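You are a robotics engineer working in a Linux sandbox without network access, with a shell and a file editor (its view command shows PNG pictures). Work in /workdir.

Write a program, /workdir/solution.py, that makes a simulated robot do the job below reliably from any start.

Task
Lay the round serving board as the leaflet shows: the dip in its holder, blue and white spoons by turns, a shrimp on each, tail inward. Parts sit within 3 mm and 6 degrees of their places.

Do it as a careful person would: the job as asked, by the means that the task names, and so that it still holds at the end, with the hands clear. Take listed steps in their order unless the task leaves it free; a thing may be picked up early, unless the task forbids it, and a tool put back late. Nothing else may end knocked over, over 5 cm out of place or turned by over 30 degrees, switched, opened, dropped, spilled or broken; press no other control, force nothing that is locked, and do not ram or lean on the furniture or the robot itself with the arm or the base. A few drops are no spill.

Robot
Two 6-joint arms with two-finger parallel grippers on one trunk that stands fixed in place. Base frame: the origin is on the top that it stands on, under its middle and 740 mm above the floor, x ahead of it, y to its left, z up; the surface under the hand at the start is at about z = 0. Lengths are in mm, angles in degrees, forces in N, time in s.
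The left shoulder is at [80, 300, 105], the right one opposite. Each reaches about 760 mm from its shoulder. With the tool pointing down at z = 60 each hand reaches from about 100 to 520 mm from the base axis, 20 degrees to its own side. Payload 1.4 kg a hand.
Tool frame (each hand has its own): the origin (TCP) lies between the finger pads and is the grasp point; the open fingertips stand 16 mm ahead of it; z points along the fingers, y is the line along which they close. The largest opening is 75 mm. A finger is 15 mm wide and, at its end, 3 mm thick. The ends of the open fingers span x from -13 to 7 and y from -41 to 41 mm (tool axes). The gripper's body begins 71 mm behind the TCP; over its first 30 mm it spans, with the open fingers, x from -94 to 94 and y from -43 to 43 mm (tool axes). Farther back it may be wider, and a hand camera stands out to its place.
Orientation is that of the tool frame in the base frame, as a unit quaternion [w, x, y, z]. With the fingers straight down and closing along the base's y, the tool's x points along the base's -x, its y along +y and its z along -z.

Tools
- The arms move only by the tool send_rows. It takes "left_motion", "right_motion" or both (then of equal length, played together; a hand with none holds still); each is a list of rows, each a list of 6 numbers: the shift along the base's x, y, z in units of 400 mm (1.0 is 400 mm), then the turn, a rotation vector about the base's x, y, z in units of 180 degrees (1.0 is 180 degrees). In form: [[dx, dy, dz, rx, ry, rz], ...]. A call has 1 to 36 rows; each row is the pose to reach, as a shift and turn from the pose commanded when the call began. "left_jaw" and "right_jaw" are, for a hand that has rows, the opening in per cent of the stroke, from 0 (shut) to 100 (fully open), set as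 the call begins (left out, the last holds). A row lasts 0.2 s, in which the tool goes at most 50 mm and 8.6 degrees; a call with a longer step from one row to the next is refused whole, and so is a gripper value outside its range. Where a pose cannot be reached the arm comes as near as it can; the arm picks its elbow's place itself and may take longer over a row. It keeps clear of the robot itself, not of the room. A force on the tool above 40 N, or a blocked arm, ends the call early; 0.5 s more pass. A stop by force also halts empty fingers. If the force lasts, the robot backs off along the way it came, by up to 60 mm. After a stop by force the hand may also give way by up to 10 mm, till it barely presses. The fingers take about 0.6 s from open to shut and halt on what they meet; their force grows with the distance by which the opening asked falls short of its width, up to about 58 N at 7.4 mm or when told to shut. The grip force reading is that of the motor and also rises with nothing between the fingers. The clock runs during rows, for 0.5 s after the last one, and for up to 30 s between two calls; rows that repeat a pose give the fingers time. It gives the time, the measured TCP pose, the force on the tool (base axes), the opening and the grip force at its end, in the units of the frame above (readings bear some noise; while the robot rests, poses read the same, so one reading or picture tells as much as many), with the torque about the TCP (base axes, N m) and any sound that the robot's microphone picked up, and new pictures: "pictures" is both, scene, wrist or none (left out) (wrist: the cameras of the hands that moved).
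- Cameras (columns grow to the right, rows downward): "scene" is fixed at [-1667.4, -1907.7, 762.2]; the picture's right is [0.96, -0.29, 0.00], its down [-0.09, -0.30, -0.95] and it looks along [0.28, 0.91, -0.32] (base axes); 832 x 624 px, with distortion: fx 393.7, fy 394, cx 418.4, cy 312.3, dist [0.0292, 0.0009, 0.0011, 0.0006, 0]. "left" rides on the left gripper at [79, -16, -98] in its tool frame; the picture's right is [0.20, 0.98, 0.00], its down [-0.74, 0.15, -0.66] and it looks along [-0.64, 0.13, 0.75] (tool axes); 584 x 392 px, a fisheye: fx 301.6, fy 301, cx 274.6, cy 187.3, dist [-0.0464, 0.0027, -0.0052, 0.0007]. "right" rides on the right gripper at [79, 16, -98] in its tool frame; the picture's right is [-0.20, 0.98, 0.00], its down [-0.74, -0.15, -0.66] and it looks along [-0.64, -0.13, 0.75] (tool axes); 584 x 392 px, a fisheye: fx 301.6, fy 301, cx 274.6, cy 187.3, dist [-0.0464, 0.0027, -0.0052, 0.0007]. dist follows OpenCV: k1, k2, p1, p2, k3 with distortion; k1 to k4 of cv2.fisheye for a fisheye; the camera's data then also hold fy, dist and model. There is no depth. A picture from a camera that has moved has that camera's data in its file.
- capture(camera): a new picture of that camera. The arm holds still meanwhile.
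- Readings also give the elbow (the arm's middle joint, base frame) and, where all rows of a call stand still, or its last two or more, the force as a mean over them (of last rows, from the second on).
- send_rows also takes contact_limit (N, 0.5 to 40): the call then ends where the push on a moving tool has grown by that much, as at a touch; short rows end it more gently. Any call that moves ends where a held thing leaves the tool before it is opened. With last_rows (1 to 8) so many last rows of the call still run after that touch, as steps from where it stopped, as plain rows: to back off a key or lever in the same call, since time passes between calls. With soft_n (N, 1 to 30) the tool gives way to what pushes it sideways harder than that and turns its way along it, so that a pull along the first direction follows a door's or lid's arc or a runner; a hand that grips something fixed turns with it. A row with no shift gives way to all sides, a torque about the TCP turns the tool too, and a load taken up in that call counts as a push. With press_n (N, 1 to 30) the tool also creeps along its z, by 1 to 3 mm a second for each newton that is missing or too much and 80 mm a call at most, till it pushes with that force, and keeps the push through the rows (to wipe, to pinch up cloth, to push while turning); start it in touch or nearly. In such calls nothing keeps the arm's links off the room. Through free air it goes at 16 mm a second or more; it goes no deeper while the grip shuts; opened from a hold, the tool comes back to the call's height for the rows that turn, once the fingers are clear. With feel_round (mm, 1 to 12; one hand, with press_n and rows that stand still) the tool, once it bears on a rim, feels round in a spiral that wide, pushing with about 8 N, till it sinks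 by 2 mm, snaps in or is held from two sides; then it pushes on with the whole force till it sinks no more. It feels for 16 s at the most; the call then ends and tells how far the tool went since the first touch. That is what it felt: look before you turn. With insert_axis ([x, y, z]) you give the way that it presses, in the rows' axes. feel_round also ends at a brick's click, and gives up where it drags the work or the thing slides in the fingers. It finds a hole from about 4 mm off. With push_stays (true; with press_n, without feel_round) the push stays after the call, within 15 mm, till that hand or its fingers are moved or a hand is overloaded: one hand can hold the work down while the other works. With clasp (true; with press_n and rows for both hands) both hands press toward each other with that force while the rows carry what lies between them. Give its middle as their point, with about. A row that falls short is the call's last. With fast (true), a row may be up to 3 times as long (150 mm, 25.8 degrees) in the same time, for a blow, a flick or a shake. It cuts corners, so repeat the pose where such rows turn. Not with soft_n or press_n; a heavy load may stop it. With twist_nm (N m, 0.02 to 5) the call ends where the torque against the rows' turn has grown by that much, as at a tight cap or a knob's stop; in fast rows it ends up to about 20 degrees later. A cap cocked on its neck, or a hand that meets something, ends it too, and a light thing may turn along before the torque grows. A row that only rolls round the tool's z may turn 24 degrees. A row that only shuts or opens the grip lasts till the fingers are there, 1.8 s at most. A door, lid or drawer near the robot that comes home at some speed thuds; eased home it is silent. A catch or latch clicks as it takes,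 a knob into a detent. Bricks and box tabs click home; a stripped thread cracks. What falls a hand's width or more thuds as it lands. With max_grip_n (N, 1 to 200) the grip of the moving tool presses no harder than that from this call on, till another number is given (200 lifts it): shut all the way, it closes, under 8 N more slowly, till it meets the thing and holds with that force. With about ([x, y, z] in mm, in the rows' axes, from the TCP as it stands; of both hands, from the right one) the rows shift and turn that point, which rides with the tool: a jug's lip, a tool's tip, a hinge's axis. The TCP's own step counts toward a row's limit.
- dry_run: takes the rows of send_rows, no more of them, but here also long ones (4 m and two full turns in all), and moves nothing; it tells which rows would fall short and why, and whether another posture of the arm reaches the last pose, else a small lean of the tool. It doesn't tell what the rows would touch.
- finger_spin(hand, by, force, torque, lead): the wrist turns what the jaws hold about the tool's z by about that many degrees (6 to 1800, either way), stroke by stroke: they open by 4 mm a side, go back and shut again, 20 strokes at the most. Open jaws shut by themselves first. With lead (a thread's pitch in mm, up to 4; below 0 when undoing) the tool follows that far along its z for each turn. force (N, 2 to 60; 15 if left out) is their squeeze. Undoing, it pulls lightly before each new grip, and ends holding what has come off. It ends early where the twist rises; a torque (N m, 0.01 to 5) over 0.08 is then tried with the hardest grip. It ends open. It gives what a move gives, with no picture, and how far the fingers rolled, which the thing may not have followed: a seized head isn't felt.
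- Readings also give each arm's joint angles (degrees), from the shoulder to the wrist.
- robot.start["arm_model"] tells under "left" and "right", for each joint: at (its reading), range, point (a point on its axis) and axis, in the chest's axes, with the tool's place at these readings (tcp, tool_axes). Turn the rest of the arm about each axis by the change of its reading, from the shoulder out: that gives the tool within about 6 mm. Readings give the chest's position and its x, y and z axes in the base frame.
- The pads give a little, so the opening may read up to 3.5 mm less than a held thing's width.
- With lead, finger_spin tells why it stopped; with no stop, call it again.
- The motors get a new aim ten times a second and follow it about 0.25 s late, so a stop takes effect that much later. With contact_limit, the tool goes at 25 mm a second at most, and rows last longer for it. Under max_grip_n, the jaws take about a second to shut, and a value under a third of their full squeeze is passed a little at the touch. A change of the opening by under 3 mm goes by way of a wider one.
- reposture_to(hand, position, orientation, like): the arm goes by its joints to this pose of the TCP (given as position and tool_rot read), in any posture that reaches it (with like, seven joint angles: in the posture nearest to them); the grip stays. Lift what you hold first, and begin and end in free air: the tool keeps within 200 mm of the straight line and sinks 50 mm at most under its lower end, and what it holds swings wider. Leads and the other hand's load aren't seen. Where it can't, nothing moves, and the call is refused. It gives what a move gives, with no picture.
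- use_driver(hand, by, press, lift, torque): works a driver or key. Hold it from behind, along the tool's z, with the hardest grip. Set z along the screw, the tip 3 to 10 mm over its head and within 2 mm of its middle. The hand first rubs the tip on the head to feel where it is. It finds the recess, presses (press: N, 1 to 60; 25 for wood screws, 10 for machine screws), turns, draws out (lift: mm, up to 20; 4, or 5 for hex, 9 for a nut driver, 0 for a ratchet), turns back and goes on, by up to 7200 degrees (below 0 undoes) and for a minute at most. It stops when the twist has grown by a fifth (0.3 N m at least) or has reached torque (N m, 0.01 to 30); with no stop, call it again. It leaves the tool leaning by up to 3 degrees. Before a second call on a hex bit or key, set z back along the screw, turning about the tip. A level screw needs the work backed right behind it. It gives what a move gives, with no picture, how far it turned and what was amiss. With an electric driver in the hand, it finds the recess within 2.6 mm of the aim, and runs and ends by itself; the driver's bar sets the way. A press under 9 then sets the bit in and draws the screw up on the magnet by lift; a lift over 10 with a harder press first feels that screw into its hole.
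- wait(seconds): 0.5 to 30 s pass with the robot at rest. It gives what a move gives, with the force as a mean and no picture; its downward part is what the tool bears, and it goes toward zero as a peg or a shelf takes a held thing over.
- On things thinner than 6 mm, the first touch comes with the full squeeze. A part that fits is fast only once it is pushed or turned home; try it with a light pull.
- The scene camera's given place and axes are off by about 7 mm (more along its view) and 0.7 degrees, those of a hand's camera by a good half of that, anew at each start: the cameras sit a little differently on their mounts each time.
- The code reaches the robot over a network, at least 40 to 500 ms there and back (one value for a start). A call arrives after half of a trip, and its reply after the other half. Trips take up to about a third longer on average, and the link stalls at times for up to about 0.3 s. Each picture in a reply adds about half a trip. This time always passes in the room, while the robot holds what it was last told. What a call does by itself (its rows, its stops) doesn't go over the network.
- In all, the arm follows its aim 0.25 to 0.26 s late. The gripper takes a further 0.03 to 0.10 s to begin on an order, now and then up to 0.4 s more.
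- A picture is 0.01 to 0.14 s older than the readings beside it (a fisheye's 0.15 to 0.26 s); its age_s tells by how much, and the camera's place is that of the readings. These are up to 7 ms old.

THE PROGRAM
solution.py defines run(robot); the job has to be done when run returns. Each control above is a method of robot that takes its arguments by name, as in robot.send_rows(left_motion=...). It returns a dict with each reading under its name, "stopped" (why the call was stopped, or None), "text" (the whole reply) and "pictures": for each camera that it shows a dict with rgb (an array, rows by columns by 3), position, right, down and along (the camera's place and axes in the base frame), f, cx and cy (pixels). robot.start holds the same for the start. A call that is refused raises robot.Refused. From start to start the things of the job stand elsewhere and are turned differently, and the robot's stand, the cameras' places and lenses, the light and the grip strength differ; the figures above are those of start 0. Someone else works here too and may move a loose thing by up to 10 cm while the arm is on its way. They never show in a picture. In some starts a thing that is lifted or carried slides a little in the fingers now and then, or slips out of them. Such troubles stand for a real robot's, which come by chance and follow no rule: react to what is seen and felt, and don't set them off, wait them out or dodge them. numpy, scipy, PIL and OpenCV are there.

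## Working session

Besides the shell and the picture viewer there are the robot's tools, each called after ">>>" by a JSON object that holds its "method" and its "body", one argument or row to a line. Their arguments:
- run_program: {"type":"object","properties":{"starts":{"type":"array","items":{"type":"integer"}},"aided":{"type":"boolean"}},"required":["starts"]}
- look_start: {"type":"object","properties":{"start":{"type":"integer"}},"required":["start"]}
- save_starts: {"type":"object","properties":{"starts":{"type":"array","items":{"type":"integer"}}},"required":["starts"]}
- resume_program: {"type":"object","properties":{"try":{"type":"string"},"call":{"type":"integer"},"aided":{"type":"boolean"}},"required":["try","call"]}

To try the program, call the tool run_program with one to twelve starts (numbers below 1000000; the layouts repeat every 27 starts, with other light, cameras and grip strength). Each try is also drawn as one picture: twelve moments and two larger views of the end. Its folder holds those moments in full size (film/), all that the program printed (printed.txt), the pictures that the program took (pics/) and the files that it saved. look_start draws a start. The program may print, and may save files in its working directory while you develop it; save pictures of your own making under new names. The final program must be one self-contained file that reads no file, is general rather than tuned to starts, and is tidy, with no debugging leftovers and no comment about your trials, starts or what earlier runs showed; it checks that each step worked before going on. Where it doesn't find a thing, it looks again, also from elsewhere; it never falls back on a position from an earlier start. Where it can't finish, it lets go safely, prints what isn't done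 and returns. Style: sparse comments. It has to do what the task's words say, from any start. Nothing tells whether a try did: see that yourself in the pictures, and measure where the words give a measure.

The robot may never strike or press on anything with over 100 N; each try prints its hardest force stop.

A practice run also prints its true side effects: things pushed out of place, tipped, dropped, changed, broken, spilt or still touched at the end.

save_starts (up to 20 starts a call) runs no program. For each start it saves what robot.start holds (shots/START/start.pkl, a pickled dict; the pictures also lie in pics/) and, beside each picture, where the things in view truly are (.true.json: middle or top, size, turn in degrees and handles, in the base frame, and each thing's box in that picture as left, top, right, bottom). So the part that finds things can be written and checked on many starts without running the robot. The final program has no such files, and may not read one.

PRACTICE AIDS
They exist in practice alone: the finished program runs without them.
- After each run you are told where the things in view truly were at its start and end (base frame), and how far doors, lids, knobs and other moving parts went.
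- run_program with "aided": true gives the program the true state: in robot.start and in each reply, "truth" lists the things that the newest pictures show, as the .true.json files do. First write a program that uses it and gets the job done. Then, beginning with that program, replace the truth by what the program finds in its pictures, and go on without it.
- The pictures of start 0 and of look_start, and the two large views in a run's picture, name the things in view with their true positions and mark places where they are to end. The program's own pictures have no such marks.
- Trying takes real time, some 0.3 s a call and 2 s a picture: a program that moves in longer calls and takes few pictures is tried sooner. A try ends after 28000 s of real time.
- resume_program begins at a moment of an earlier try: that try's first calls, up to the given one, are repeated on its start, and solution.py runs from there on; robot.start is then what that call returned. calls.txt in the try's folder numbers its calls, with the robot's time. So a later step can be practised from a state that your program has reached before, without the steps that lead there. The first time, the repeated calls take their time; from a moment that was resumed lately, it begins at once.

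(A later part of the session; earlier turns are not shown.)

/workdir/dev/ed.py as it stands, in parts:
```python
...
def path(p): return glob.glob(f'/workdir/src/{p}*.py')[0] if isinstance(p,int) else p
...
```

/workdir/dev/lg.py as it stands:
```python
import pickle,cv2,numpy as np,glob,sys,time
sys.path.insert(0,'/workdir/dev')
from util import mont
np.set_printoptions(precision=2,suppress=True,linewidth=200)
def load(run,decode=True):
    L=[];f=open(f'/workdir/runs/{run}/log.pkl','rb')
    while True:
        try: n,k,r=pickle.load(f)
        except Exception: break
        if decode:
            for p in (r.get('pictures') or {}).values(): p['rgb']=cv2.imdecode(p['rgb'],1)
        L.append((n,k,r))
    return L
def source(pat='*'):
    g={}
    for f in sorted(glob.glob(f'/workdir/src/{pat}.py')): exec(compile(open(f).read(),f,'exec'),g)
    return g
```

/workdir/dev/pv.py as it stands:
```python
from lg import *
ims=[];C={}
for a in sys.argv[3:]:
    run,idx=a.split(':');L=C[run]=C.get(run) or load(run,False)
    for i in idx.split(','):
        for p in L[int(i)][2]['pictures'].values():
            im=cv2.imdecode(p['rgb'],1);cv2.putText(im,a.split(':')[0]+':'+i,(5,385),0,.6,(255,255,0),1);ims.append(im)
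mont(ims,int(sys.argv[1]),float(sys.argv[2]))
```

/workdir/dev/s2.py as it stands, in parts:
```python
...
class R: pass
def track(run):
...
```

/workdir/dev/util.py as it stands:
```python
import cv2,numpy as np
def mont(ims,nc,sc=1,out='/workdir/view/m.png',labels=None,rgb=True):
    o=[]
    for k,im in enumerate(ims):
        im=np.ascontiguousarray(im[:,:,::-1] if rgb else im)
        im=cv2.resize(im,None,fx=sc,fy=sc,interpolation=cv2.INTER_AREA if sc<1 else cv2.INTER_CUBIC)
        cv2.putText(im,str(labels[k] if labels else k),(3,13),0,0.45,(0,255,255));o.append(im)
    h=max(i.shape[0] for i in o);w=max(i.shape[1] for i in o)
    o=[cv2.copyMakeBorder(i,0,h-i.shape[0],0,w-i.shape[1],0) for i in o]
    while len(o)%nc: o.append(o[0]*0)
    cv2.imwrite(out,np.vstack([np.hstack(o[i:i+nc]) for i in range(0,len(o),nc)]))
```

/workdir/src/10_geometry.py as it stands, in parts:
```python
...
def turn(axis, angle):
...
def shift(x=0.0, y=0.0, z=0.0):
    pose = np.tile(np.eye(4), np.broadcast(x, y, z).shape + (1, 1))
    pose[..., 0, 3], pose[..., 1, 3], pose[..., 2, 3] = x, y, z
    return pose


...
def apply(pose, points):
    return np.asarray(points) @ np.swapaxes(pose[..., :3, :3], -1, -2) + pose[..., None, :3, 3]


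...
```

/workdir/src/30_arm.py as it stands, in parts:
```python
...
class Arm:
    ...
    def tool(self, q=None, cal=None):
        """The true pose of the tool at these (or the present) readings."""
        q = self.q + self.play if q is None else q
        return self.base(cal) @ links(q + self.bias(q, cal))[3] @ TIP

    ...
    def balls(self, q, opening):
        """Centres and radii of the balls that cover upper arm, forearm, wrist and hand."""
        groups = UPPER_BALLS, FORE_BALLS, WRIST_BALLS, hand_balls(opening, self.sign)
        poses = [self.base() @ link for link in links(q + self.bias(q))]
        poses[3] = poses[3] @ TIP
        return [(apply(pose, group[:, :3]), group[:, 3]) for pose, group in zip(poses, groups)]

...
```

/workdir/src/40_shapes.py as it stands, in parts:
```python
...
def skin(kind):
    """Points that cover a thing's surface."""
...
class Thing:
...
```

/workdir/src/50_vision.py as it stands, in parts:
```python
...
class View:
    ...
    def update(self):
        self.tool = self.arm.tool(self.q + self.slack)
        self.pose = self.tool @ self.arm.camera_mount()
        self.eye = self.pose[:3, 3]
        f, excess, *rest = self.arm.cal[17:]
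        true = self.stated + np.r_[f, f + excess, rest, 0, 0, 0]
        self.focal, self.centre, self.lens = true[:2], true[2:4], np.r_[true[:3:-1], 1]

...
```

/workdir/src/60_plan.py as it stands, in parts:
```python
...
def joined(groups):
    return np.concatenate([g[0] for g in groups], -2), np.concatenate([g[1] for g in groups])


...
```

>>> {"method": "run_program", "body": {
  "starts": [7,8,3,0],
  "aided": true
}}

```text
start 7: the program crashed; ended at 801 s after 394 calls; force stops 0; side effects: none; picture: runs/017_start7/film.png
truly, at the start (base frame, mm): round serving board middle [275.0, -377.0, 12.0], turned -87.0 degrees; baked kataifi shrimp middle [45.0, -536.0, 14.0], turned -132.0 degrees; white tasting spoon middle [190.0, 118.0, 17.0], turned -161.0 degrees; baked kataifi shrimp middle [66.0, -693.0, 14.0], turned -99.0 degrees; blue tasting spoon middle [303.0, -104.0, 17.0], turned 88.0 degrees; baked kataifi shrimp middle [286.0, -646.0, 18.0], turned -96.0 degrees; white tasting spoon middle [292.0, 41.0, 17.0], turned 92.0 degrees; baked kataifi shrimp middle [284.0, -742.0, 18.0], turned -87.0 degrees; blue tasting spoon middle [404.0, -153.0, 17.0], turned 85.0 degrees; baked kataifi shrimp middle [259.0, -553.0, 14.0], turned -171.0 degrees; white tasting spoon middle [428.0, -8.0, 17.0], turned -160.0 degrees; baked kataifi shrimp middle [357.0, -723.0, 18.0], turned 82.0 degrees; copper dip holder middle [485.0, -149.0, 14.0], turned -162.0 degrees; pepper dip cup middle [450.0, -621.0, 21.0], turned -121.0 degrees; brass crank middle [367.0, 338.0, 17.0], turned -78.0 degrees; domed brass lid middle [240.0, 350.0, 12.0], turned -90.0 degrees
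truly, at the end (base frame, mm): round serving board middle [275.0, -377.0, 12.0], turned -87.0 degrees; blue tasting spoon middle [164.0, -320.0, 42.0], turned 152.0 degrees; baked kataifi shrimp middle [203.0, -425.0, 46.0], turned -156.0 degrees; white tasting spoon middle [171.0, -440.0, 34.0], turned -155.0 degrees; baked kataifi shrimp middle [272.0, -293.0, 41.0], turned 95.0 degrees; blue tasting spoon middle [282.0, -500.0, 33.0], turned -86.0 degrees; baked kataifi shrimp middle [286.0, -646.0, 18.0], turned -96.0 degrees; white tasting spoon middle [385.0, -433.0, 34.0], turned -27.0 degrees; baked kataifi shrimp middle [284.0, -742.0, 18.0], turned -87.0 degrees; blue tasting spoon middle [380.0, -310.0, 34.0], turned 33.0 degrees; baked kataifi shrimp middle [259.0, -553.0, 14.0], turned -171.0 degrees; white tasting spoon middle [269.0, -254.0, 34.0], turned 95.0 degrees; baked kataifi shrimp middle [357.0, -723.0, 18.0], turned 82.0 degrees; copper dip holder middle [275.0, -377.0, 31.0], turned 143.0 degrees; pepper dip cup middle [275.0, -377.0, 49.0], turned 32.0 degrees; domed brass lid middle [240.0, 350.0, 12.0], turned -90.0 degrees
real 767 s, cpu 83 s, 201 pics
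Traceback (most recent call last):
  File "solution.py", line 1540, in run
    try: _run(_R)
         ~~~~^^^^
  File "solution.py", line 1484, in run
    job.work()
    ~~~~~~~~^^
  File "solution.py", line 1472, in work
    part, self.seat, arm, grip, opening = self.plan(kind)
                                          ~~~~~~~~~^^^^^^
  File "solution.py", line 1269, in plan
    raise Trouble(f"no hand can take the {kind}")
<run_path>.Trouble: no hand can take the shrimp

start 8: the program crashed; ended at 614 s after 277 calls; force stops 0; side effects: pm leaflet was pushed out of place; pm barrel was pushed out of place; pm foot was pushed out of place; picture: runs/017_start8/film.png
truly, at the start (base frame, mm): round serving board middle [335.0, -357.0, 12.0], turned 87.0 degrees; baked kataifi shrimp middle [10.0, -501.0, 14.0], turned 62.0 degrees; white tasting spoon middle [123.0, 86.0, 17.0], turned 64.0 degrees; baked kataifi shrimp middle [58.0, -725.0, 14.0], turned 81.0 degrees; blue tasting spoon middle [297.0, -100.0, 17.0], turned 85.0 degrees; baked kataifi shrimp middle [256.0, -644.0, 18.0], turned 69.0 degrees; white tasting spoon middle [301.0, 62.0, 17.0], turned 83.0 degrees; baked kataifi shrimp middle [284.0, -742.0, 18.0], turned -87.0 degrees; blue tasting spoon middle [368.0, -112.0, 17.0], turned 90.0 degrees; baked kataifi shrimp middle [343.0, -646.0, 18.0], turned -88.0 degrees; white tasting spoon middle [489.0, 50.0, 17.0], turned -164.0 degrees; baked kataifi shrimp middle [344.0, -742.0, 18.0], turned -93.0 degrees; copper dip holder middle [448.0, -156.0, 14.0], turned 105.0 degrees; pepper dip cup middle [479.0, -658.0, 21.0], turned 123.0 degrees; brass crank middle [367.0, 338.0, 17.0], turned -78.0 degrees; domed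 brass lid middle [240.0, 350.0, 12.0], turned -90.0 degrees
truly, at the end (base frame, mm): round serving board middle [335.0, -357.0, 12.0], turned 87.0 degrees; blue tasting spoon middle [224.0, -414.0, 34.0], turned -156.0 degrees; baked kataifi shrimp middle [10.0, -501.0, 14.0], turned 62.0 degrees; white tasting spoon middle [328.0, -480.0, 34.0], turned -93.0 degrees; baked kataifi shrimp middle [58.0, -725.0, 14.0], turned 81.0 degrees; blue tasting spoon middle [342.0, -234.0, 34.0], turned 85.0 degrees; baked kataifi shrimp middle [256.0, -644.0, 18.0], turned 69.0 degrees; white tasting spoon middle [445.0, -302.0, 34.0], turned 27.0 degrees; baked kataifi shrimp middle [284.0, -742.0, 18.0], turned -87.0 degrees; blue tasting spoon middle [437.0, -426.0, 34.0], turned -36.0 degrees; baked kataifi shrimp middle [343.0, -646.0, 18.0], turned -88.0 degrees; white tasting spoon middle [363.0, 201.0, 17.0], turned -81.0 degrees; baked kataifi shrimp middle [344.0, -742.0, 18.0], turned -93.0 degrees; copper dip holder middle [334.0, -357.0, 31.0], turned -163.0 degrees; pepper dip cup middle [335.0, -357.0, 49.0], turned 149.0 degrees; brass crank middle [366.0, 338.0, 17.0], turned -76.0 degrees
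real 548 s, cpu 64 s, 145 pics
Traceback (most recent call last):
  File "solution.py", line 1540, in run
    try: _run(_R)
         ~~~~^^^^
  File "solution.py", line 1484, in run
    job.work()
    ~~~~~~~~^^
  File "solution.py", line 1473, in work
    self.fetch(part, arm, grip, opening)
    ~~~~~~~~~~^^^^^^^^^^^^^^^^^^^^^^^^^^
  File "solution.py", line 1328, in fetch
    view = self.locate(part, (8, 4, 2))
  File "solution.py", line 1315, in locate
    raise Trouble(f"the {part.kind} is not where it was")
<run_path>.Trouble: the white spoon is not where it was

start 3: the program crashed; ended at 949 s after 509 calls; force stops 0; side effects: tb spoon is still touched; picture: runs/017_start3/film.png
truly, at the start (base frame, mm): round serving board middle [288.0, 236.0, 12.0], turned -95.0 degrees; blue tasting spoon middle [167.0, 519.0, 17.0], turned -105.0 degrees; baked kataifi shrimp middle [123.0, -50.0, 18.0], turned 12.0 degrees; white tasting spoon middle [162.0, 739.0, 17.0], turned 25.0 degrees; baked kataifi shrimp middle [162.0, -158.0, 18.0], turned 50.0 degrees; blue tasting spoon middle [263.0, 462.0, 17.0], turned 86.0 degrees; baked kataifi shrimp middle [239.0, -12.0, 18.0], turned -10.0 degrees; white tasting spoon middle [249.0, 600.0, 17.0], turned 88.0 degrees; baked kataifi shrimp middle [229.0, -121.0, 18.0], turned -62.0 degrees; blue tasting spoon middle [417.0, 478.0, 17.0], turned 113.0 degrees; baked kataifi shrimp middle [397.0, -77.0, 14.0], turned 123.0 degrees; white tasting spoon middle [343.0, 638.0, 17.0], turned -86.0 degrees; baked kataifi shrimp middle [505.0, -87.0, 14.0], turned 80.0 degrees; copper dip holder middle [579.0, 513.0, 14.0], turned -26.0 degrees; pepper dip cup middle [430.0, 50.0, 21.0], turned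 1.0 degrees; leaflet middle [599.0, 230.0, 133.0], turned -90.0 degrees
truly, at the end (base frame, mm): round serving board middle [288.0, 236.0, 12.0], turned -95.0 degrees; blue tasting spoon middle [188.0, 308.0, 34.0], turned 145.0 degrees; baked kataifi shrimp middle [218.0, 286.0, 41.0], turned 146.0 degrees; white tasting spoon middle [389.0, 166.0, 34.0], turned -35.0 degrees; baked kataifi shrimp middle [133.0, 441.0, 13.0], turned -129.0 degrees; blue tasting spoon middle [273.0, -201.0, 20.0], turned -60.0 degrees; baked kataifi shrimp middle [358.0, 188.0, 41.0], turned -36.0 degrees; white tasting spoon middle [355.0, 10.0, 72.0], turned 176.0 degrees; baked kataifi shrimp middle [229.0, -129.0, 18.0], turned -58.0 degrees; blue tasting spoon middle [400.0, 290.0, 34.0], turned 26.0 degrees; baked kataifi shrimp middle [394.0, 7.0, 73.0], turned 174.0 degrees; white tasting spoon middle [130.0, 391.0, 17.0], turned 170.0 degrees; baked kataifi shrimp middle [369.0, 9.0, 14.0], turned -6.0 degrees; copper dip holder middle [289.0, 237.0, 31.0], turned 17.0 degrees; pepper dip cup middle [290.0, 237.0, 49.0], turned 11.0 degrees; spacer sleeve middle [125.0, -530.0, 31.0], turned -90.0 degrees
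real 955 s, cpu 80 s, 246 pics
Traceback (most recent call last):
  File "solution.py", line 1540, in run
    try: _run(_R)
         ~~~~^^^^
  File "solution.py", line 1484, in run
    job.work()
    ~~~~~~~~^^
  File "solution.py", line 1473, in work
    self.fetch(part, arm, grip, opening)
    ~~~~~~~~~~^^^^^^^^^^^^^^^^^^^^^^^^^^
  File "solution.py", line 1324, in fetch
    self.locate(part, (10, 5, 3, 2))
    ~~~~~~~~~~~^^^^^^^^^^^^^^^^^^^^^
  File "solution.py", line 1315, in locate
    raise Trouble(f"the {part.kind} is not where it was")
<run_path>.Trouble: the shrimp is not where it was

start 0: the program crashed; ended at 875 s after 420 calls; force stops 0; side effects: tb spoon is still touched; picture: runs/017_start0/film.png
truly, at the start (base frame, mm): round serving board middle [237.0, -57.0, 12.0], turned -82.0 degrees; blue tasting spoon middle [164.0, 173.0, 17.0], turned 151.0 degrees; baked kataifi shrimp middle [216.0, -312.0, 18.0], turned -82.0 degrees; white tasting spoon middle [185.0, 345.0, 17.0], turned -95.0 degrees; baked kataifi shrimp middle [223.0, -408.0, 18.0], turned -91.0 degrees; blue tasting spoon middle [293.0, 178.0, 17.0], turned 81.0 degrees; baked kataifi shrimp middle [324.0, -337.0, 18.0], turned -175.0 degrees; white tasting spoon middle [275.0, 347.0, 17.0], turned 74.0 degrees; baked kataifi shrimp middle [305.0, -608.0, 14.0], turned 46.0 degrees; blue tasting spoon middle [370.0, 199.0, 17.0], turned 94.0 degrees; baked kataifi shrimp middle [463.0, -434.0, 14.0], turned 117.0 degrees; white tasting spoon middle [474.0, 331.0, 17.0], turned 179.0 degrees; baked kataifi shrimp middle [339.0, -402.0, 18.0], turned -90.0 degrees; copper dip holder middle [445.0, 160.0, 14.0], turned -90.0 degrees; pepper dip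 cup middle [436.0, -187.0, 21.0], turned -168.0 degrees; aluminium oven tray middle [278.0, -358.0, 6.0], turned -87.0 degrees
truly, at the end (base frame, mm): round serving board middle [237.0, -57.0, 12.0], turned -82.0 degrees; blue tasting spoon middle [123.0, -10.0, 34.0], turned 158.0 degrees; baked kataifi shrimp middle [169.0, -110.0, 41.0], turned -143.0 degrees; white tasting spoon middle [139.0, -133.0, 34.0], turned -142.0 degrees; baked kataifi shrimp middle [223.0, -408.0, 18.0], turned -91.0 degrees; blue tasting spoon middle [255.0, -180.0, 34.0], turned -80.0 degrees; baked kataifi shrimp middle [248.0, -142.0, 41.0], turned -82.0 degrees; white tasting spoon middle [222.0, -448.0, 46.0], turned -92.0 degrees; baked kataifi shrimp middle [305.0, -608.0, 14.0], turned 46.0 degrees; blue tasting spoon middle [333.0, 20.0, 34.0], turned 39.0 degrees; baked kataifi shrimp middle [463.0, -434.0, 14.0], turned 117.0 degrees; white tasting spoon middle [220.0, 66.0, 34.0], turned 98.0 degrees; baked kataifi shrimp middle [222.0, -408.0, 53.0], turned -91.0 degrees; copper dip holder middle [237.0, -56.0, 31.0], turned -112.0 degrees; pepper dip cup middle [237.0, -55.0, 49.0], turned -131.0 degrees; aluminium oven tray middle [278.0, -358.0, 6.0], turned -87.0 degrees
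real 818 s, cpu 125 s, 209 pics
Traceback (most recent call last):
  File "solution.py", line 1540, in run
    try: _run(_R)
         ~~~~^^^^
  File "solution.py", line 1484, in run
    job.work()
    ~~~~~~~~^^
  File "solution.py", line 1473, in work
    self.fetch(part, arm, grip, opening)
    ~~~~~~~~~~^^^^^^^^^^^^^^^^^^^^^^^^^^
  File "solution.py", line 1328, in fetch
    view = self.locate(part, (8, 4, 2))
  File "solution.py", line 1315, in locate
    raise Trouble(f"the {part.kind} is not where it was")
<run_path>.Trouble: the shrimp is not where it was
```

```bash
cd /workdir; for s in 7 8 3 0; do echo == $s; grep -E "plan|TROUBLE| set |deliver None" runs/017_start$s/notes.txt | cut -c1-170 | sed 's/  */ /g'; done
```

```text
== 7
[45 113s] plan holder [ 480.6 -144.3 -0.1] seat 0 [inf 1.8]
[78 197s] set 2 [ 0.1 0.3 -0.1 0.2 0.2 0. ] | err [ 0.1 0.3 -0.1] yaw 0.0 true tilt 0 z [17.0, 45.0]
[86 218s] plan dip [ 449.9 -617.9 0. ] seat 0 [inf 2.2]
[125 298s] set 7 [-0.4 -0.6 0. 0. -0.1 0. ] | err [-0.4 -0.6 -0.5] yaw 0.0 true tilt 0 z [28.0, 69.0]
[133 316s] plan blue spoon [ 397. -174.7 0. ] seat 0 [inf 1.5]
[159 360s] set 2 [-1.4 -1. -0.1 0.1 0.2 -0. ] | err [-3.1 0.2 2.8] yaw -0.0 true tilt 0 z [17.0, 51.0]
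[159 360s] plan blue spoon [ 202.9 -143.4 -0. ] seat 2 [inf 2.1]
[200 426s] set 11 [-2.3 0.9 -0.9 0.2 -0.1 1.6] | err [-2.3 -2.4 -5.9] yaw 2.6 true tilt 10 z [14.0, 69.0]
[200 426s] plan blue spoon [ 297. -126.3 0.1] seat 4 [inf 3.4]
[202 431s] TROUBLE the blue spoon is not where it was
[207 444s] plan blue spoon [ 363.5 -181.9 0. ] seat 4 [inf 3.6]
[240 516s] set 7 [-0.7 -2.1 -0.6 0.5 0. 2.8] | err [ 1.8 -2.5 3.1] yaw 1.8 true tilt 9 z [7.0, 60.0]
[240 516s] plan white spoon [286.3 18.1 0. ] seat 5 [inf 1.5]
[260 558s] set 1 [-2.3 1.3 0.3 0.4 0.2 0.7] | err [-1.5 2.2 3.1] yaw 0.7 true tilt 0 z [17.0, 51.0]
[260 558s] plan white spoon [445.9 5.5 -0. ] seat 1 [4. 2.]
[296 620s] set 9 [ 2.4 2. -1.4 0.1 -0.3 -2.4] | err [-1.6 1.4 1.7] yaw -0.4 true tilt 0 z [17.0, 51.0]
[296 620s] plan white spoon [206.4 128.4 0. ] seat 3 [inf 1.9]
[339 694s] set 11 [ 0.1 -2.3 0.2 0.2 -0.3 3.5] | err [-1.2 0.3 -1.9] yaw 8.5 true tilt 24 z [13.0, 65.0]
[347 712s] plan shrimp [ 35.8 -545.1 14.4] seat 3 [inf 1.3]
[370 754s] set 2 [-3.9 0.3 0. -0.2 -0.1 -7.1] | err [-1.3 0.8 -5.5] yaw 1.9 true tilt 27 z [23.0, 70.0]
[370 754s] plan shrimp [ 63.5 -706.4 12.8] seat 1 [inf 1.4]
[394 801s] set 2 [ 0.3 -0.2 0.5 0. -0.1 2.1] | err [-1.1 -0.4 0. ] yaw 0.1 true tilt 0 z [27.0, 56.0]
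[394 801s] plan shrimp [ 244.5 -553.9 13.2] seat 4 [inf inf]
[394 801s] TROUBLE no hand can take the shrimp
[394 801s] plan shrimp [ 244.5 -553.9 13.2] seat 4 [inf inf]
[394 801s] TROUBLE no hand can take the shrimp
[394 801s] plan shrimp [ 244.5 -553.9 13.2] seat 4 [inf inf]
[394 801s] TROUBLE no hand can take the shrimp
== 8
[49 148s] plan holder [ 440.5 -162.4 -0.1] seat 0 [inf 1.6]
[51 161s] TROUBLE the holder is not where it was
[56 174s] plan holder [ 403.6 -131.2 0. ] seat 0 [inf 1.6]
[80 213s] set 2 [-0.7 0. 0. 0. 0.1 0. ] | err [0.4 0. 0. ] yaw 0.0 true tilt 0 z [17.0, 45.0]
[88 233s] plan dip [ 466.3 -665.7 0. ] seat 0 [inf 1.4]
[125 294s] set 4 [-0.9 0.2 0. -0. -0.1 -0. ] | err [-0.9 0.3 -0.5] yaw 0.0 true tilt 0 z [28.0, 69.0]
[133 313s] plan blue spoon [ 286.5 -130.6 0. ] seat 1 [inf 1.4]
[159 353s] set 4 [-1.2 -1. -0.1 0. 0.1 -1.8] | err [ 0.4 -0.6 2.9] yaw 0.2 true tilt 0 z [17.0, 51.0]
[159 353s] plan blue spoon [ 359.6 -143.4 0. ] seat 5 [inf 1.5]
[181 391s] set 2 [-1.4 1.3 0.1 0.2 0.1 -3.3] | err [-1.3 0.4 3. ] yaw -0.3 true tilt 0 z [17.0, 51.0]
[181 391s] plan blue spoon [178. -88.6 -0.1] seat 3 [inf 1.9]
[204 436s] set 2 [ 0.8 -1.3 0.4 0. 0.2 -2.3] | err [0.5 1.7 3.5] yaw 0.7 true tilt 0 z [17.0, 51.0]
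[204 436s] plan white spoon [291.2 32.1 0.1] seat 0 [inf 1.5]
[228 480s] set 3 [-2. -0.5 -0.2 -0. 0.4 -0.1] | err [-1.1 -0.3 2.6] yaw -0.1 true tilt 0 z [17.0, 51.0]
[228 480s] plan white spoon [105.2 60. 0. ] seat 4 [inf 1.8]
[250 522s] set 2 [-0. 2.2 0.1 0.2 -0.1 -0.2] | err [-0.9 1.7 3. ] yaw -0.2 true tilt 0 z [17.0, 51.0]
[250 522s] plan white spoon [507.5 50.3 0. ] seat 2 [inf 3.1]
[252 527s] TROUBLE the white spoon is not where it was
[262 559s] plan white spoon [368.6 215.7 -0. ] seat 2 [inf 4.]
[265 571s] TROUBLE the white spoon is not where it was
[271 593s] plan white spoon [354.3 221.3 -0. ] seat 2 [inf 4.2]
[277 614s] TROUBLE the white spoon is not where it was
== 3
[45 100s] plan holder [585.2 514.6 -0. ] seat 0 [ 4. inf]
[78 183s] set 4 [ 1.5 1. -0.3 -0.2 0.1 -0. ] | err [ 0.5 0. -0.3] yaw 0.0 true tilt 0 z [17.0, 45.0]
[86 199s] plan dip [436.5 49.6 -0. ] seat 0 [0.9 2.9]
[118 243s] set 3 [ 1.1 1.2 -0.1 -0. 0. -0. ] | err [-0.9 0.2 -0.6] yaw 0.0 true tilt 0 z [28.0, 69.0]
[126 260s] plan blue spoon [432.4 455.7 -0. ] seat 0 [1.6 inf]
[157 304s] set 1 [-1.2 -0.4 -0. -0.4 0. 0.4] | err [-1.8 -0.5 2.9] yaw -0.6 true tilt 0 z [17.0, 51.0]
[157 304s] plan blue spoon [178.8 544.7 -0. ] seat 2 [1.6 inf]
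[177 335s] set 1 [-0.2 0.9 -0.4 -0.1 0.1 -0.9] | err [-2. 0.2 2.6] yaw 0.1 true tilt 0 z [17.0, 51.0]
[177 335s] plan blue spoon [267.4 437.1 0. ] seat 4 [1.5 inf]
[201 376s] set 3 [ 0.7 0.9 0.4 0. 0.2 -1. ] | err [-0. 1.6 3.4] yaw -1.0 true tilt 0 z [17.0, 51.0]
[201 376s] plan white spoon [253.7 575.4 -0. ] seat 1 [1.5 inf]
[223 411s] set 2 [-0.2 -1.4 -0.2 -0.5 -0.2 1.7] | err [-1.3 -1.9 2.6] yaw -0.3 true tilt 0 z [17.0, 51.0]
[223 411s] plan white spoon [347.5 665.6 0. ] seat 3 [1.9 inf]
[262 464s] set 5 [-1.6 -1.5 1.2 -0.6 0.8 -0. ] | err [-1.1 -0.4 4.7] yaw -0.0 true tilt 0 z [17.0, 51.0]
[262 464s] plan white spoon [144.2 731.3 0. ] seat 5 [1.7 inf]
[282 499s] set 1 [-3. 1.2 -0. -0.1 0.4 -0.2] | err [-1.6 1.6 2.9] yaw -0.2 true tilt 0 z [17.0, 51.0]
[290 516s] plan shrimp [257.8 -14.3 16.6] seat 4 [1.1 inf]
[317 562s] set 2 [ 1.2 -0.1 -0. 0.3 0.1 -0. ] | err [ 2.5 -0.8 -64.4] yaw -0.0 true tilt 1 z [90.0, 120.0]
[317 562s] plan shrimp [ 241. -132.7 16.6] seat 5 [1.3 inf]
[362 621s] set 2 [ 0. -0.1 -0. 0.2 -0.1 -0.6] | err [-0.7 0.3 -0.5] yaw 0.4 true tilt 0 z [27.0, 56.0]
[362 621s] plan shrimp [ 176.8 -147.8 16.9] seat 3 [1.5 inf]
[406 687s] set 11 [ 0.4 -1. -0.1 -0.1 0.1 1.5] | err [ 1.3 -0.6 -67.7] yaw -0.5 true tilt 1 z [93.0, 122.0]
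[406 687s] plan shrimp [141.8 -47.4 16.7] seat 2 [1.8 inf]
[408 695s] TROUBLE the shrimp is not where it was
[414 716s] plan shrimp [142.4 -47.3 14.9] seat 2 [1.8 inf]
[417 732s] TROUBLE the shrimp is not where it was
[424 758s] plan shrimp [142.6 -48. 14.9] seat 2 [1.8 inf]
[428 776s] TROUBLE the shrimp is not where it was
[435 804s] plan shrimp [142.4 -47.3 15.5] seat 2 [1.8 inf]
[461 856s] set 3 [-0.6 1.5 0.1 -0.1 -0.1 0.5] | err [ 0.4 -0.7 -0.4] yaw -0.5 true tilt 0 z [27.0, 56.0]
[461 856s] plan shrimp [395.8 -65.2 13.3] seat 1 [1.9 inf]
[484 896s] set 2 [ 0.9 0.7 0.2 0. 0.1 -0.4] | err [ 1.7 -0.6 -65.3] yaw -0.4 true tilt 1 z [91.0, 121.0]
[484 896s] plan shrimp [514.9 -73.8 13.3] seat 0 [inf inf]
[495 921s] deliver None [388.9 8.3 13.5] [ 46.4 33.2 -4.6 46.9 -17.8 48.8]
[506 939s] plan shrimp [388.5 7.1 13.5] seat 0 [1.4 inf]
[509 949s] TROUBLE the shrimp is not where it was
== 0
[45 104s] plan holder [444.1 160.2 -0.1] seat 0 [1.7 3.9]
[68 174s] set 2 [-0.2 0.6 0. -0. 0.1 0. ] | err [ 0.8 -0.4 0. ] yaw 0.0 true tilt 0 z [17.0, 45.0]
[76 190s] plan dip [ 436.2 -187.8 0. ] seat 0 [2.9 0.8]
[111 243s] set 8 [ 0.1 1. 0. -0. 0. 0. ] | err [ 0.2 -0.9 -0.5] yaw 0.0 true tilt 0 z [28.0, 69.0]
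[120 263s] plan blue spoon [370.2 173.8 0.1] seat 0 [1.5 3.6]
[145 307s] set 3 [ 0.1 1.7 0.3 0.2 -0.2 0.2] | err [1.3 1.1 3.4] yaw -0.8 true tilt 0 z [17.0, 51.0]
[145 307s] plan blue spoon [288. 152.3 0.1] seat 2 [1.5 2.4]
[147 310s] TROUBLE the blue spoon is not where it was
[152 321s] plan blue spoon [185.2 159.9 0. ] seat 2 [1.5 2. ]
[174 353s] set 2 [-0.6 0.1 -0.8 0.1 -0.1 0.3] | err [-1.4 -1. 2.2] yaw 0.3 true tilt 0 z [17.0, 51.0]
[174 353s] plan blue spoon [324.4 219.4 0. ] seat 4 [ 2. inf]
[194 388s] set 1 [ 0.1 1.3 -0.8 0.2 0.1 0.1] | err [-0. 0.9 2.1] yaw 0.1 true tilt 0 z [17.0, 51.0]
[194 388s] plan white spoon [498. 332.2 0. ] seat 1 [1.6 inf]
[214 420s] set 1 [-0.7 2.5 2.4 1.1 -0. -0.1] | err [-1.2 1.6 5.9] yaw -0.1 true tilt 0 z [17.0, 51.0]
[214 420s] plan white spoon [265.6 322.7 -0. ] seat 5 [1.8 inf]
[223 437s] TROUBLE stopped in row 8 (left hand): the held thing left the tool; the commanded pose is now the measured one
[226 444s] TROUBLE the white spoon is not in the fingers
[257 564s] plan white spoon [184.6 370.4 0. ] seat 3 [1.7 inf]
[280 613s] set 2 [-1.1 -1. 0.6 -0.4 0.3 0.2] | err [-0.3 -1.3 3.8] yaw 0.2 true tilt 0 z [17.0, 51.0]
[294 668s] plan white spoon [263. 307.6 0. ] seat 5 [1.8 inf]
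[316 704s] set 2 [-3.3 1.1 -0.9 -0.3 0.5 -0.6] | err [-1.1 1.7 2. ] yaw -0.6 true tilt 0 z [17.0, 51.0]
[324 721s] plan shrimp [ 217.8 -326.9 17. ] seat 3 [6.1 1.2]
[352 772s] set 3 [-1. -1.3 -0.8 0.1 -0.3 -0.3] | err [ 0.9 -0.1 -1.3] yaw 0.7 true tilt 0 z [27.0, 56.0]
[352 772s] plan shrimp [ 311.7 -339.1 17.4] seat 4 [inf 1.6]
[379 811s] set 4 [-0.4 -2.2 0.1 -0. 0.2 0.1] | err [ 0.4 -0.4 -0.4] yaw 0.1 true tilt 0 z [27.0, 56.0]
[379 811s] plan shrimp [ 339. -416. 18.] seat 5 [inf 1.1]
[416 868s] set 9 [-1.1 -2.1 0.6 0.1 -0.1 -0.1] | err [ 2.9 1.6 -64. ] yaw -0.1 true tilt 1 z [90.0, 120.0]
[416 868s] plan shrimp [ 223.4 -422.8 17.3] seat 1 [inf 1.1]
[420 875s] TROUBLE the shrimp is not where it was
```

View /workdir/runs/017_start8/film.png

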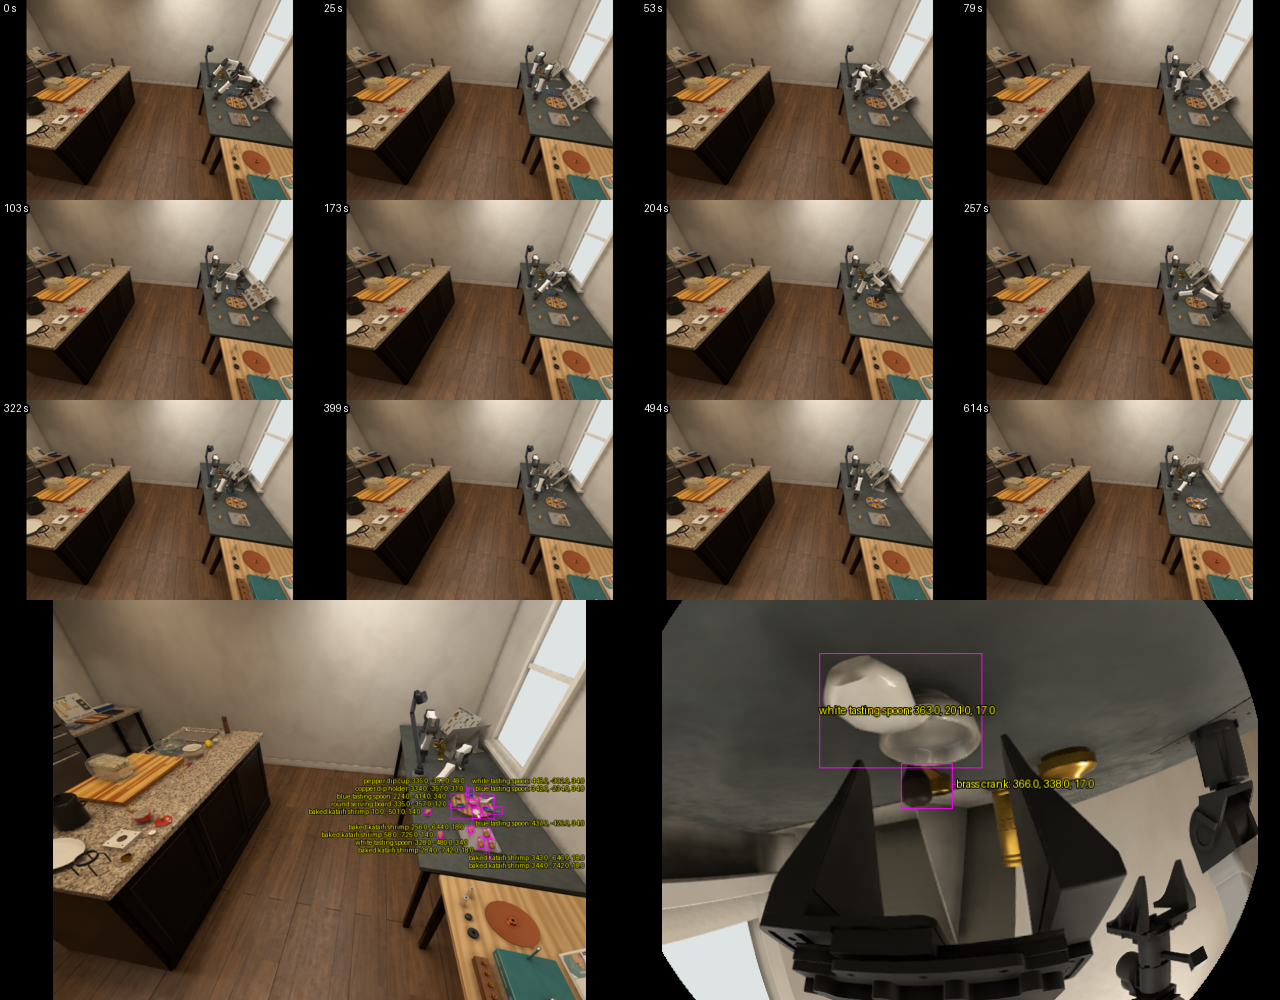

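```bash
cd /workdir; head -1 runs/017_start8/notes.txt; head -1 runs/016_start8/notes.txt; cat dev/k2.py; python - <<'E'
import sys;sys.path.insert(0,'dev')
from lg import *
L=load('017_start8',False)
last={}
for i,(n,k,r) in enumerate(L[:52]):
    s='left' if 'left_motion' in k else 'right'
    o=[]
    for t in r.get('truth') or []:
        c=tuple(t['centre'])+(t['yaw'],)
        if any(w in t['name'] for w in('leaf','barrel','foot','brass')) and last.get(t['name']+str(t['centre'][1]>0))!=c: o.append((t['name'],c));last[t['name']+str(t['centre'][1]>0)]=c
    if o or (i>12 and i%2): print(i,r['time_s'],s,r[s+'_position'],r[s+'_ft_force'],o)
E
```

```text
[49 148s] survey 40 views [(array([440., 620.]), 0.56), (array([ 516., -276.]), 0.45)]
[45 105s] survey 38 views [(array([440., 620.]), 0.55), (array([ 516., -280.]), 0.51)]
from v4 import *
def mosaic(views,area,h=0):
    tot=np.zeros(area.shape[:2]+(3,));W=np.zeros(area.shape[:2])
    for v in views:
        way=area+(0,0,h)-v.eye;near=(norm(way,axis=2)<560)&(-way[...,2]>.33*norm(way,axis=2));px=np.full(area.shape[:2]+(2,),-9.);px[near]=v.project(v.eye+way[near]);near&=sample(v.free,px)>.99
        w=near*(-way[...,2]*(300/norm(way,axis=2))**3/300)**2;tot+=w[...,None]*sample(v.rgb,px)/v.arm.grey*80;W+=w
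    return np.clip(tot/(W[...,None]+1e-6),0,255).astype(np.uint8)
def surveyed(run):
    S,V,L=scene_of(run);S.board=Thing('board',S.spot_board(V));calibrate(V,S.board,S.arms);S.chart(V);return S,V,L
if __name__=='__main__':
    ims=[]
    for run in('014_start6','012_start53','015_start38'):
        S,V,L=surveyed(run);m=mosaic(V,TABLE)
        for l in S.leaflets: cv2.polylines(m,[np.round((apply(l.pose,l.points[[0,1,3,2]])-TABLE[0,0])[:,1::-1]/CELL).astype(np.int32)],True,(255,0,0))
        ims+=[m,np.repeat((S.bare*255).astype(np.uint8)[...,None],3,2)]
    mont(ims,2,1.5)
0 0.0 right [397.0, -294.6, 119.2] [0.9, 0.7, 0.5] [('brass crank', (367.0, 338.0, 17.0, -78.0)), ('domed brass lid', (240.0, 350.0, 12.0, -90.0))]
7 21.4 left [376.0, 378.3, 209.2] [-1.3, -1.0, -1.8] [('brass barrel', (300.0, 460.0, 50.0, -90.0))]
8 24.7 left [175.7, 582.6, 202.6] [0.6, 0.6, 0.0] [('flanged mill foot', (290.0, 610.0, 26.0, -90.0))]
13 47.3 left [304.7, -172.1, 163.0] [-3.7, 5.9, -2.8] [('leaflet', (603.0, -269.0, 133.0, -89.0))]
15 50.1 left [259.6, -204.7, 145.8] [2.1, -4.2, 2.3] []
17 53.0 left [250.0, -179.4, 158.2] [2.9, -4.4, 3.0] []
19 57.4 left [270.6, -185.8, 196.3] [1.2, 0.1, 0.0] []
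21 60.1 left [359.4, -195.2, 152.4] [-4.4, 6.3, -3.7] []
23 64.1 left [311.1, -167.2, 125.8] [-0.7, 1.7, -0.4] []
25 67.0 left [297.2, -224.3, 158.2] [-0.3, 2.5, 0.0] []
27 69.8 left [364.0, -123.5, 183.1] [1.7, -3.9, 0.9] []
29 78.9 left [62.7, 451.0, 173.8] [0.4, 1.6, 1.4] []
31 82.2 right [292.8, -377.5, 174.8] [-1.6, 0.4, -1.1] []
33 85.2 right [300.4, -342.0, 148.7] [-1.9, 0.0, -1.5] []
35 88.4 right [305.0, -385.2, 187.7] [0.9, -0.1, 1.9] []
37 91.3 right [271.4, -323.2, 190.9] [0.5, -1.6, 1.2] []
39 98.3 right [380.2, -398.9, 157.6] [-3.2, 0.4, -1.1] []
41 101.5 right [414.3, -355.3, 151.8] [1.9, -0.2, 1.3] []
43 104.3 right [347.2, -343.4, 161.7] [1.5, -0.7, 0.5] []
45 107.2 right [235.6, -343.7, 167.0] [1.2, 0.3, 0.7] []
47 140.2 right [464.8, -600.4, 116.5] [-3.5, 1.8, -1.2] []
49 147.8 right [473.3, -671.5, 115.7] [0.6, 0.0, 0.0] []
51 161.4 right [447.8, -157.9, 82.2] [0.8, -0.6, -0.2] []
```

```bash
cd /workdir; cat > dev/tr.py <<'E'
from lg import *
L=load(sys.argv[1],False);a,b=int(sys.argv[2]),int(sys.argv[3]);words=sys.argv[4].split(',')
last=[]
for i,(n,k,r) in enumerate(L[:b+1]):
    s='left' if 'left_motion' in k else 'right';o=[]
    for t in r.get('truth') or []:
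        c=(t['name'][:12],)+tuple(int(x) for x in tuple(t['centre'])+(t['yaw'],t['tilt']))
        if any(w in t['name'] for w in words) and c not in last: o.append(c);last.append(c)
    if i>=a: print(i,r['time_s'],s[0],len(k.get(s+'_motion',[])),r[s+'_position'],r[s+'_ft_force'],r[s+'_gripper_width'],*o)
E
python dev/tr.py 017_start8 249 277 leaf,barrel,foot,brass,white; grep -A12 "^\[250 .*plan" runs/017_start8/notes.txt | cut -c1-170;  python dev/pv.py 3 0.7 017_start8:252,254,256,258,260,262
```

```text
249 520.7 r 8 [332.3, -458.2, 103.8] [1.3, 0.3, -0.7] 62.9
250 521.7 r 1 [332.3, -458.2, 103.9] [-0.3, -0.1, -0.4] 62.9
251 526.2 r 17 [511.8, 52.5, 94.4] [-6.5, -6.5, -2.3] 63.8 ('white tastin', 365, 196, 17, -107, 0) ('leaflet', 543, 265, 133, -124, 0)
252 527.1 r 1 [511.7, 52.6, 94.6] [-4.2, -3.9, -1.3] 63.8
253 529.3 r 6 [508.9, 47.7, 116.6] [-1.5, -1.6, -0.6] 63.8
254 535.0 r 24 [59.6, -451.6, 173.9] [1.3, -1.9, 2.4] 63.8
255 540.0 l 21 [514.0, 43.3, 133.7] [-1.6, 1.1, 0.9] 75.0 ('leaflet', 588, 93, 133, -98, 0)
256 541.0 l 1 [514.1, 42.9, 132.7] [-3.1, 3.3, 1.8] 74.9
257 546.7 l 24 [488.4, 32.8, 127.5] [2.7, -3.3, 0.4] 75.0 ('leaflet', 589, 93, 133, -98, 0)
258 547.7 l 1 [488.3, 32.7, 127.4] [1.9, -2.6, 0.2] 75.0
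259 552.4 l 6 [369.4, 155.2, 114.7] [0.8, -2.6, 0.5] 75.0
260 553.4 l 1 [369.4, 155.3, 114.7] [0.7, -2.1, 1.4] 75.0
261 558.3 l 20 [390.7, 174.7, 111.5] [-0.3, -0.5, 0.5] 75.0
262 559.3 l 1 [390.7, 174.5, 111.5] [-2.2, -0.5, -0.5] 75.0
263 563.8 l 16 [61.2, 450.9, 173.6] [1.8, 0.9, 0.1] 75.0
264 570.4 r 29 [376.1, 207.6, 96.8] [-3.9, -7.5, -1.2] 64.0 ('white tastin', 363, 201, 17, -81, 0)
265 571.4 r 1 [376.0, 207.7, 96.9] [-3.0, -7.2, -1.0] 64.0
266 573.7 r 7 [378.4, 206.5, 123.9] [-3.0, -4.9, -1.6] 63.8
267 580.4 r 29 [60.8, -452.1, 174.1] [1.1, -2.3, 0.7] 63.8
268 584.2 l 15 [337.7, 246.1, 121.2] [-0.9, 0.4, 1.8] 75.0
269 585.2 l 1 [337.6, 246.1, 121.2] [-0.1, 0.3, 1.2] 75.0
270 591.8 l 28 [398.9, 150.0, 115.2] [-2.9, 3.9, -2.3] 75.0 ('leaflet', 561, 365, 133, -113, 0)
271 592.8 l 1 [399.3, 148.9, 115.3] [-1.2, 1.9, -0.5] 75.0
272 601.4 l 36 [32.5, 451.0, 171.5] [-1.8, -0.9, -0.8] 75.0 ('brass barrel', 265, 468, 50, -46, 0)
273 602.5 l 2 [58.8, 448.2, 170.9] [-1.1, -1.0, -2.3] 75.0
274 609.3 r 30 [352.1, 212.9, 98.0] [-3.9, -5.9, -1.0] 63.8 ('brass crank', 366, 338, 17, -76, 0)
275 610.3 r 1 [352.1, 212.9, 98.2] [-2.5, -4.0, -1.3] 63.8
276 612.8 r 7 [358.2, 227.5, 51.4] [5.6, 6.1, -0.1] 63.8
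277 613.8 r 1 [357.9, 226.9, 49.7] [5.0, 3.8, 0.3] 63.8
[250 522s] plan white spoon [507.5  50.3   0. ] seat 2 [inf 3.1]
[250 522s]  fetch right [180.   0. -32.] [ 39.6  52.5 -35.7  41.3  -8.7  21. ]
[252 527s]  locate 0.0 [0. 0. 0. 0. 0. 0.] est-true [-72.  178.8  -0.1] yaw -57.3 tilt 0.2/0 z [0.0, 34.0]
[252 527s] TROUBLE the white spoon is not where it was
[262 559s] plan white spoon [368.6 215.7  -0. ] seat 2 [inf  4.]
[262 559s]  fetch right [180.   0. -40.] [ 56.4  52.1 -31.7  28.1  14.  -11.7]
[265 571s]  locate 0.02 [0. 0. 0. 0. 0. 0.] est-true [10.1  0.8 -0. ] yaw -26.8 tilt 0.0/0 z [0.0, 34.0]
[265 571s] TROUBLE the white spoon is not where it was
[271 593s] plan white spoon [354.3 221.3  -0. ] seat 2 [inf 4.2]
[271 593s]  fetch right [180.   0. -40.] [ 54.6  60.2 -48.1  44.   30.7 -35.9]
[275 610s]  locate 0.95 [-0.1  3.2  0.4  0.1  0.  -0.4] est-true [ 1.3 -5.3  0.3] yaw -0.8 tilt 0.1/0 z [0.0, 34.0]
[277 614s]  locate 0.39 [ 1.1  1.3  0.9  0.1 -0.   0.3] est-true [ 0.1 -4.   1.2] yaw -0.5 tilt 0.2/0 z [0.0, 34.0]
[277 614s] TROUBLE the white spoon is not where it was
```

View /workdir/view/m.png

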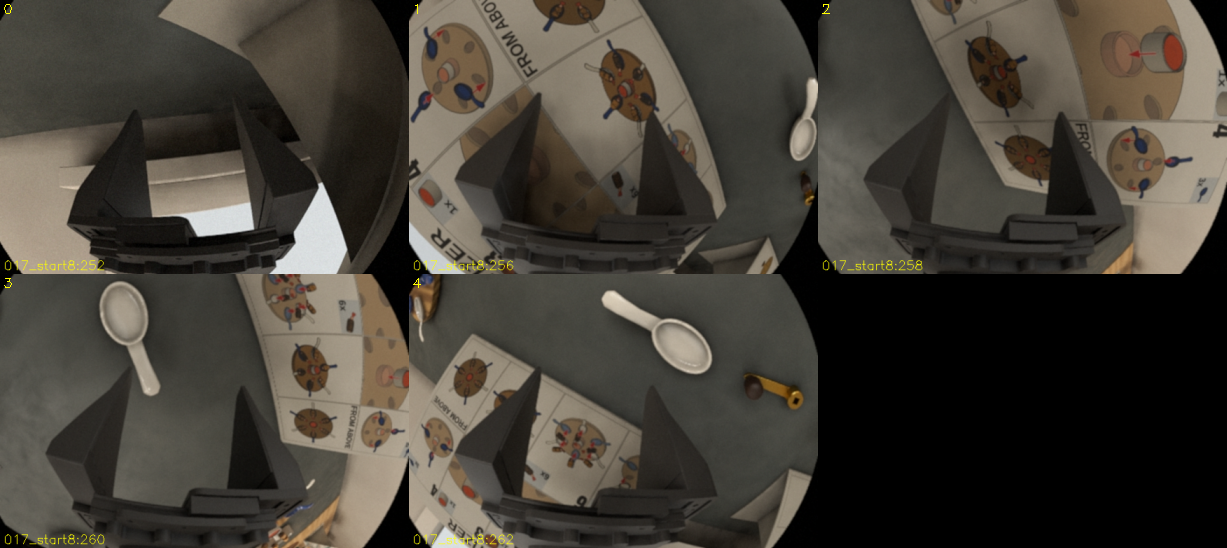

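```bash
cd /workdir; python dev/tr.py 017_start8 0 251 leaf | grep leaflet; cat > dev/c3.py <<'E'
from s2 import *
G=source('[1-8]0*');globals().update(G)
run='017_start8';L=load(run,False);r=R();r.start=L[0][2];arms=[Arm(r,s) for s in('left','right')]
for a,(c,m,g) in zip(arms,pickle.load(open(f'/workdir/runs/{run}/cal.pkl','rb'))): a.cal,a.mount,a.grey=c,m,g
T={t['i']:t for t in track(run) if t['s']=='right'};a=arms[1]
print([t for n,k,r in L for t in r['truth'] if 'leaf' in t['name']][0]);print(a.cal)
lf=Thing('leaflet',shift(516,-276)@turn(2,1));tree=cKDTree(apply(lf.pose,skin('leaflet')))
for q in T[251]['rows']:
    B=a.balls(q,64);c,rad=joined(B);d=tree.query(c)[0]-rad;print(q.round(),a.tool(q)[:3,3].round(),d.min().round(),c[d.argmin()].round(),rad[d.argmin()])
E
python dev/c3.py; grep "board" runs/017_start8/notes.txt | head -2
```

```text
13 47.3 l 26 [304.7, -172.1, 163.0] [-3.7, 5.9, -2.8] 75.0 ('leaflet', 603, -269, 133, -89, 0)
251 526.2 r 17 [511.8, 52.5, 94.4] [-6.5, -6.5, -2.3] 63.8 ('leaflet', 543, 265, 133, -124, 0)
{'name': 'leaflet', 'centre': [603.0, -269.0, 133.0], 'size': [420.0, 193.0, 265.0], 'yaw': -89.0, 'tilt': 0, 'foot_top_z': [0.0, 265.0]}
[ 0.51  0.35  0.01  1.92 -3.72  0.27  0.14  0.09 -0.1  -0.29 -0.17  0.07 -1.69  0.48 -3.26  0.02 -0.78 -0.32 -0.26  0.56 -0.09  0.  ]
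[-36.  14.   3.  71.   3.  55.] [ 331. -455.  102.] 172.0 [ 365. -452.   92.] 2.5
[-31.  17.  -1.  70.   2.  53.] [ 359. -443.  103.] 149.0 [ 393. -444.   93.] 2.5
[-26.  20.  -5.  69.   1.  50.] [ 387. -426.  103.] 127.0 [ 421. -424.   94.] 2.5
[-21.  22.  -9.  68.   0.  48.] [ 414. -406.  102.] 105.0 [ 448. -399.   94.] 2.5
[-16.  25. -12.  67.  -0.  46.] [ 440. -381.  102.] 85.0 [ 472. -371.   94.] 2.5
[-10.  28. -16.  66.  -1.  43.] [ 463. -353.  101.] 66.0 [ 495. -338.   94.] 2.5
[ -5.  31. -20.  65.  -2.  41.] [ 485. -321.  100.] 49.0 [ 514. -302.   93.] 2.5
[  0.  34. -24.  64.  -3.  39.] [ 503. -285.   98.] 35.0 [ 530. -263.   92.] 2.5
[  5.  36. -28.  63.  -3.  36.] [ 518. -246.   96.] 24.0 [ 542. -221.   90.] 2.5
[ 11.  39. -32.  62.  -4.  34.] [ 529. -206.   95.] 17.0 [ 550. -179.   89.] 2.5
[ 15.  42. -35.  61.  -5.  32.] [ 535. -165.   93.] 12.0 [ 553. -136.   87.] 2.5
[ 20.  44. -39.  60.  -6.  30.] [ 537. -124.   90.] 13.0 [552. -93.  85.] 2.5
[ 25.  47. -42.  59.  -6.  28.] [536. -83.  88.] 11.0 [547. -50.  82.] 2.5
[ 29.  49. -46.  59.  -7.  26.] [530. -42.  86.] 15.0 [541. -75.  78.] 2.5
[ 34.  52. -49.  58.  -8.  24.] [521.  -2.  83.] 27.0 [535. -33.  76.] 2.5
[ 38.  54. -52.  57.  -8.  22.] [508.  38.  81.] 63.0 [522.   7.  72.] 2.5
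[ 40.  55. -53.  57.  -9.  21.] [504.  49.  80.] 75.0 [519.  19.  72.] 2.5
[49 148s]    board [ 325.  -362.9   -0. ] 26.35 est-true [-11.6  -0.8  -1.1] yaw -0.6 tilt 0.1/0 z [0.0, 23.0]
```

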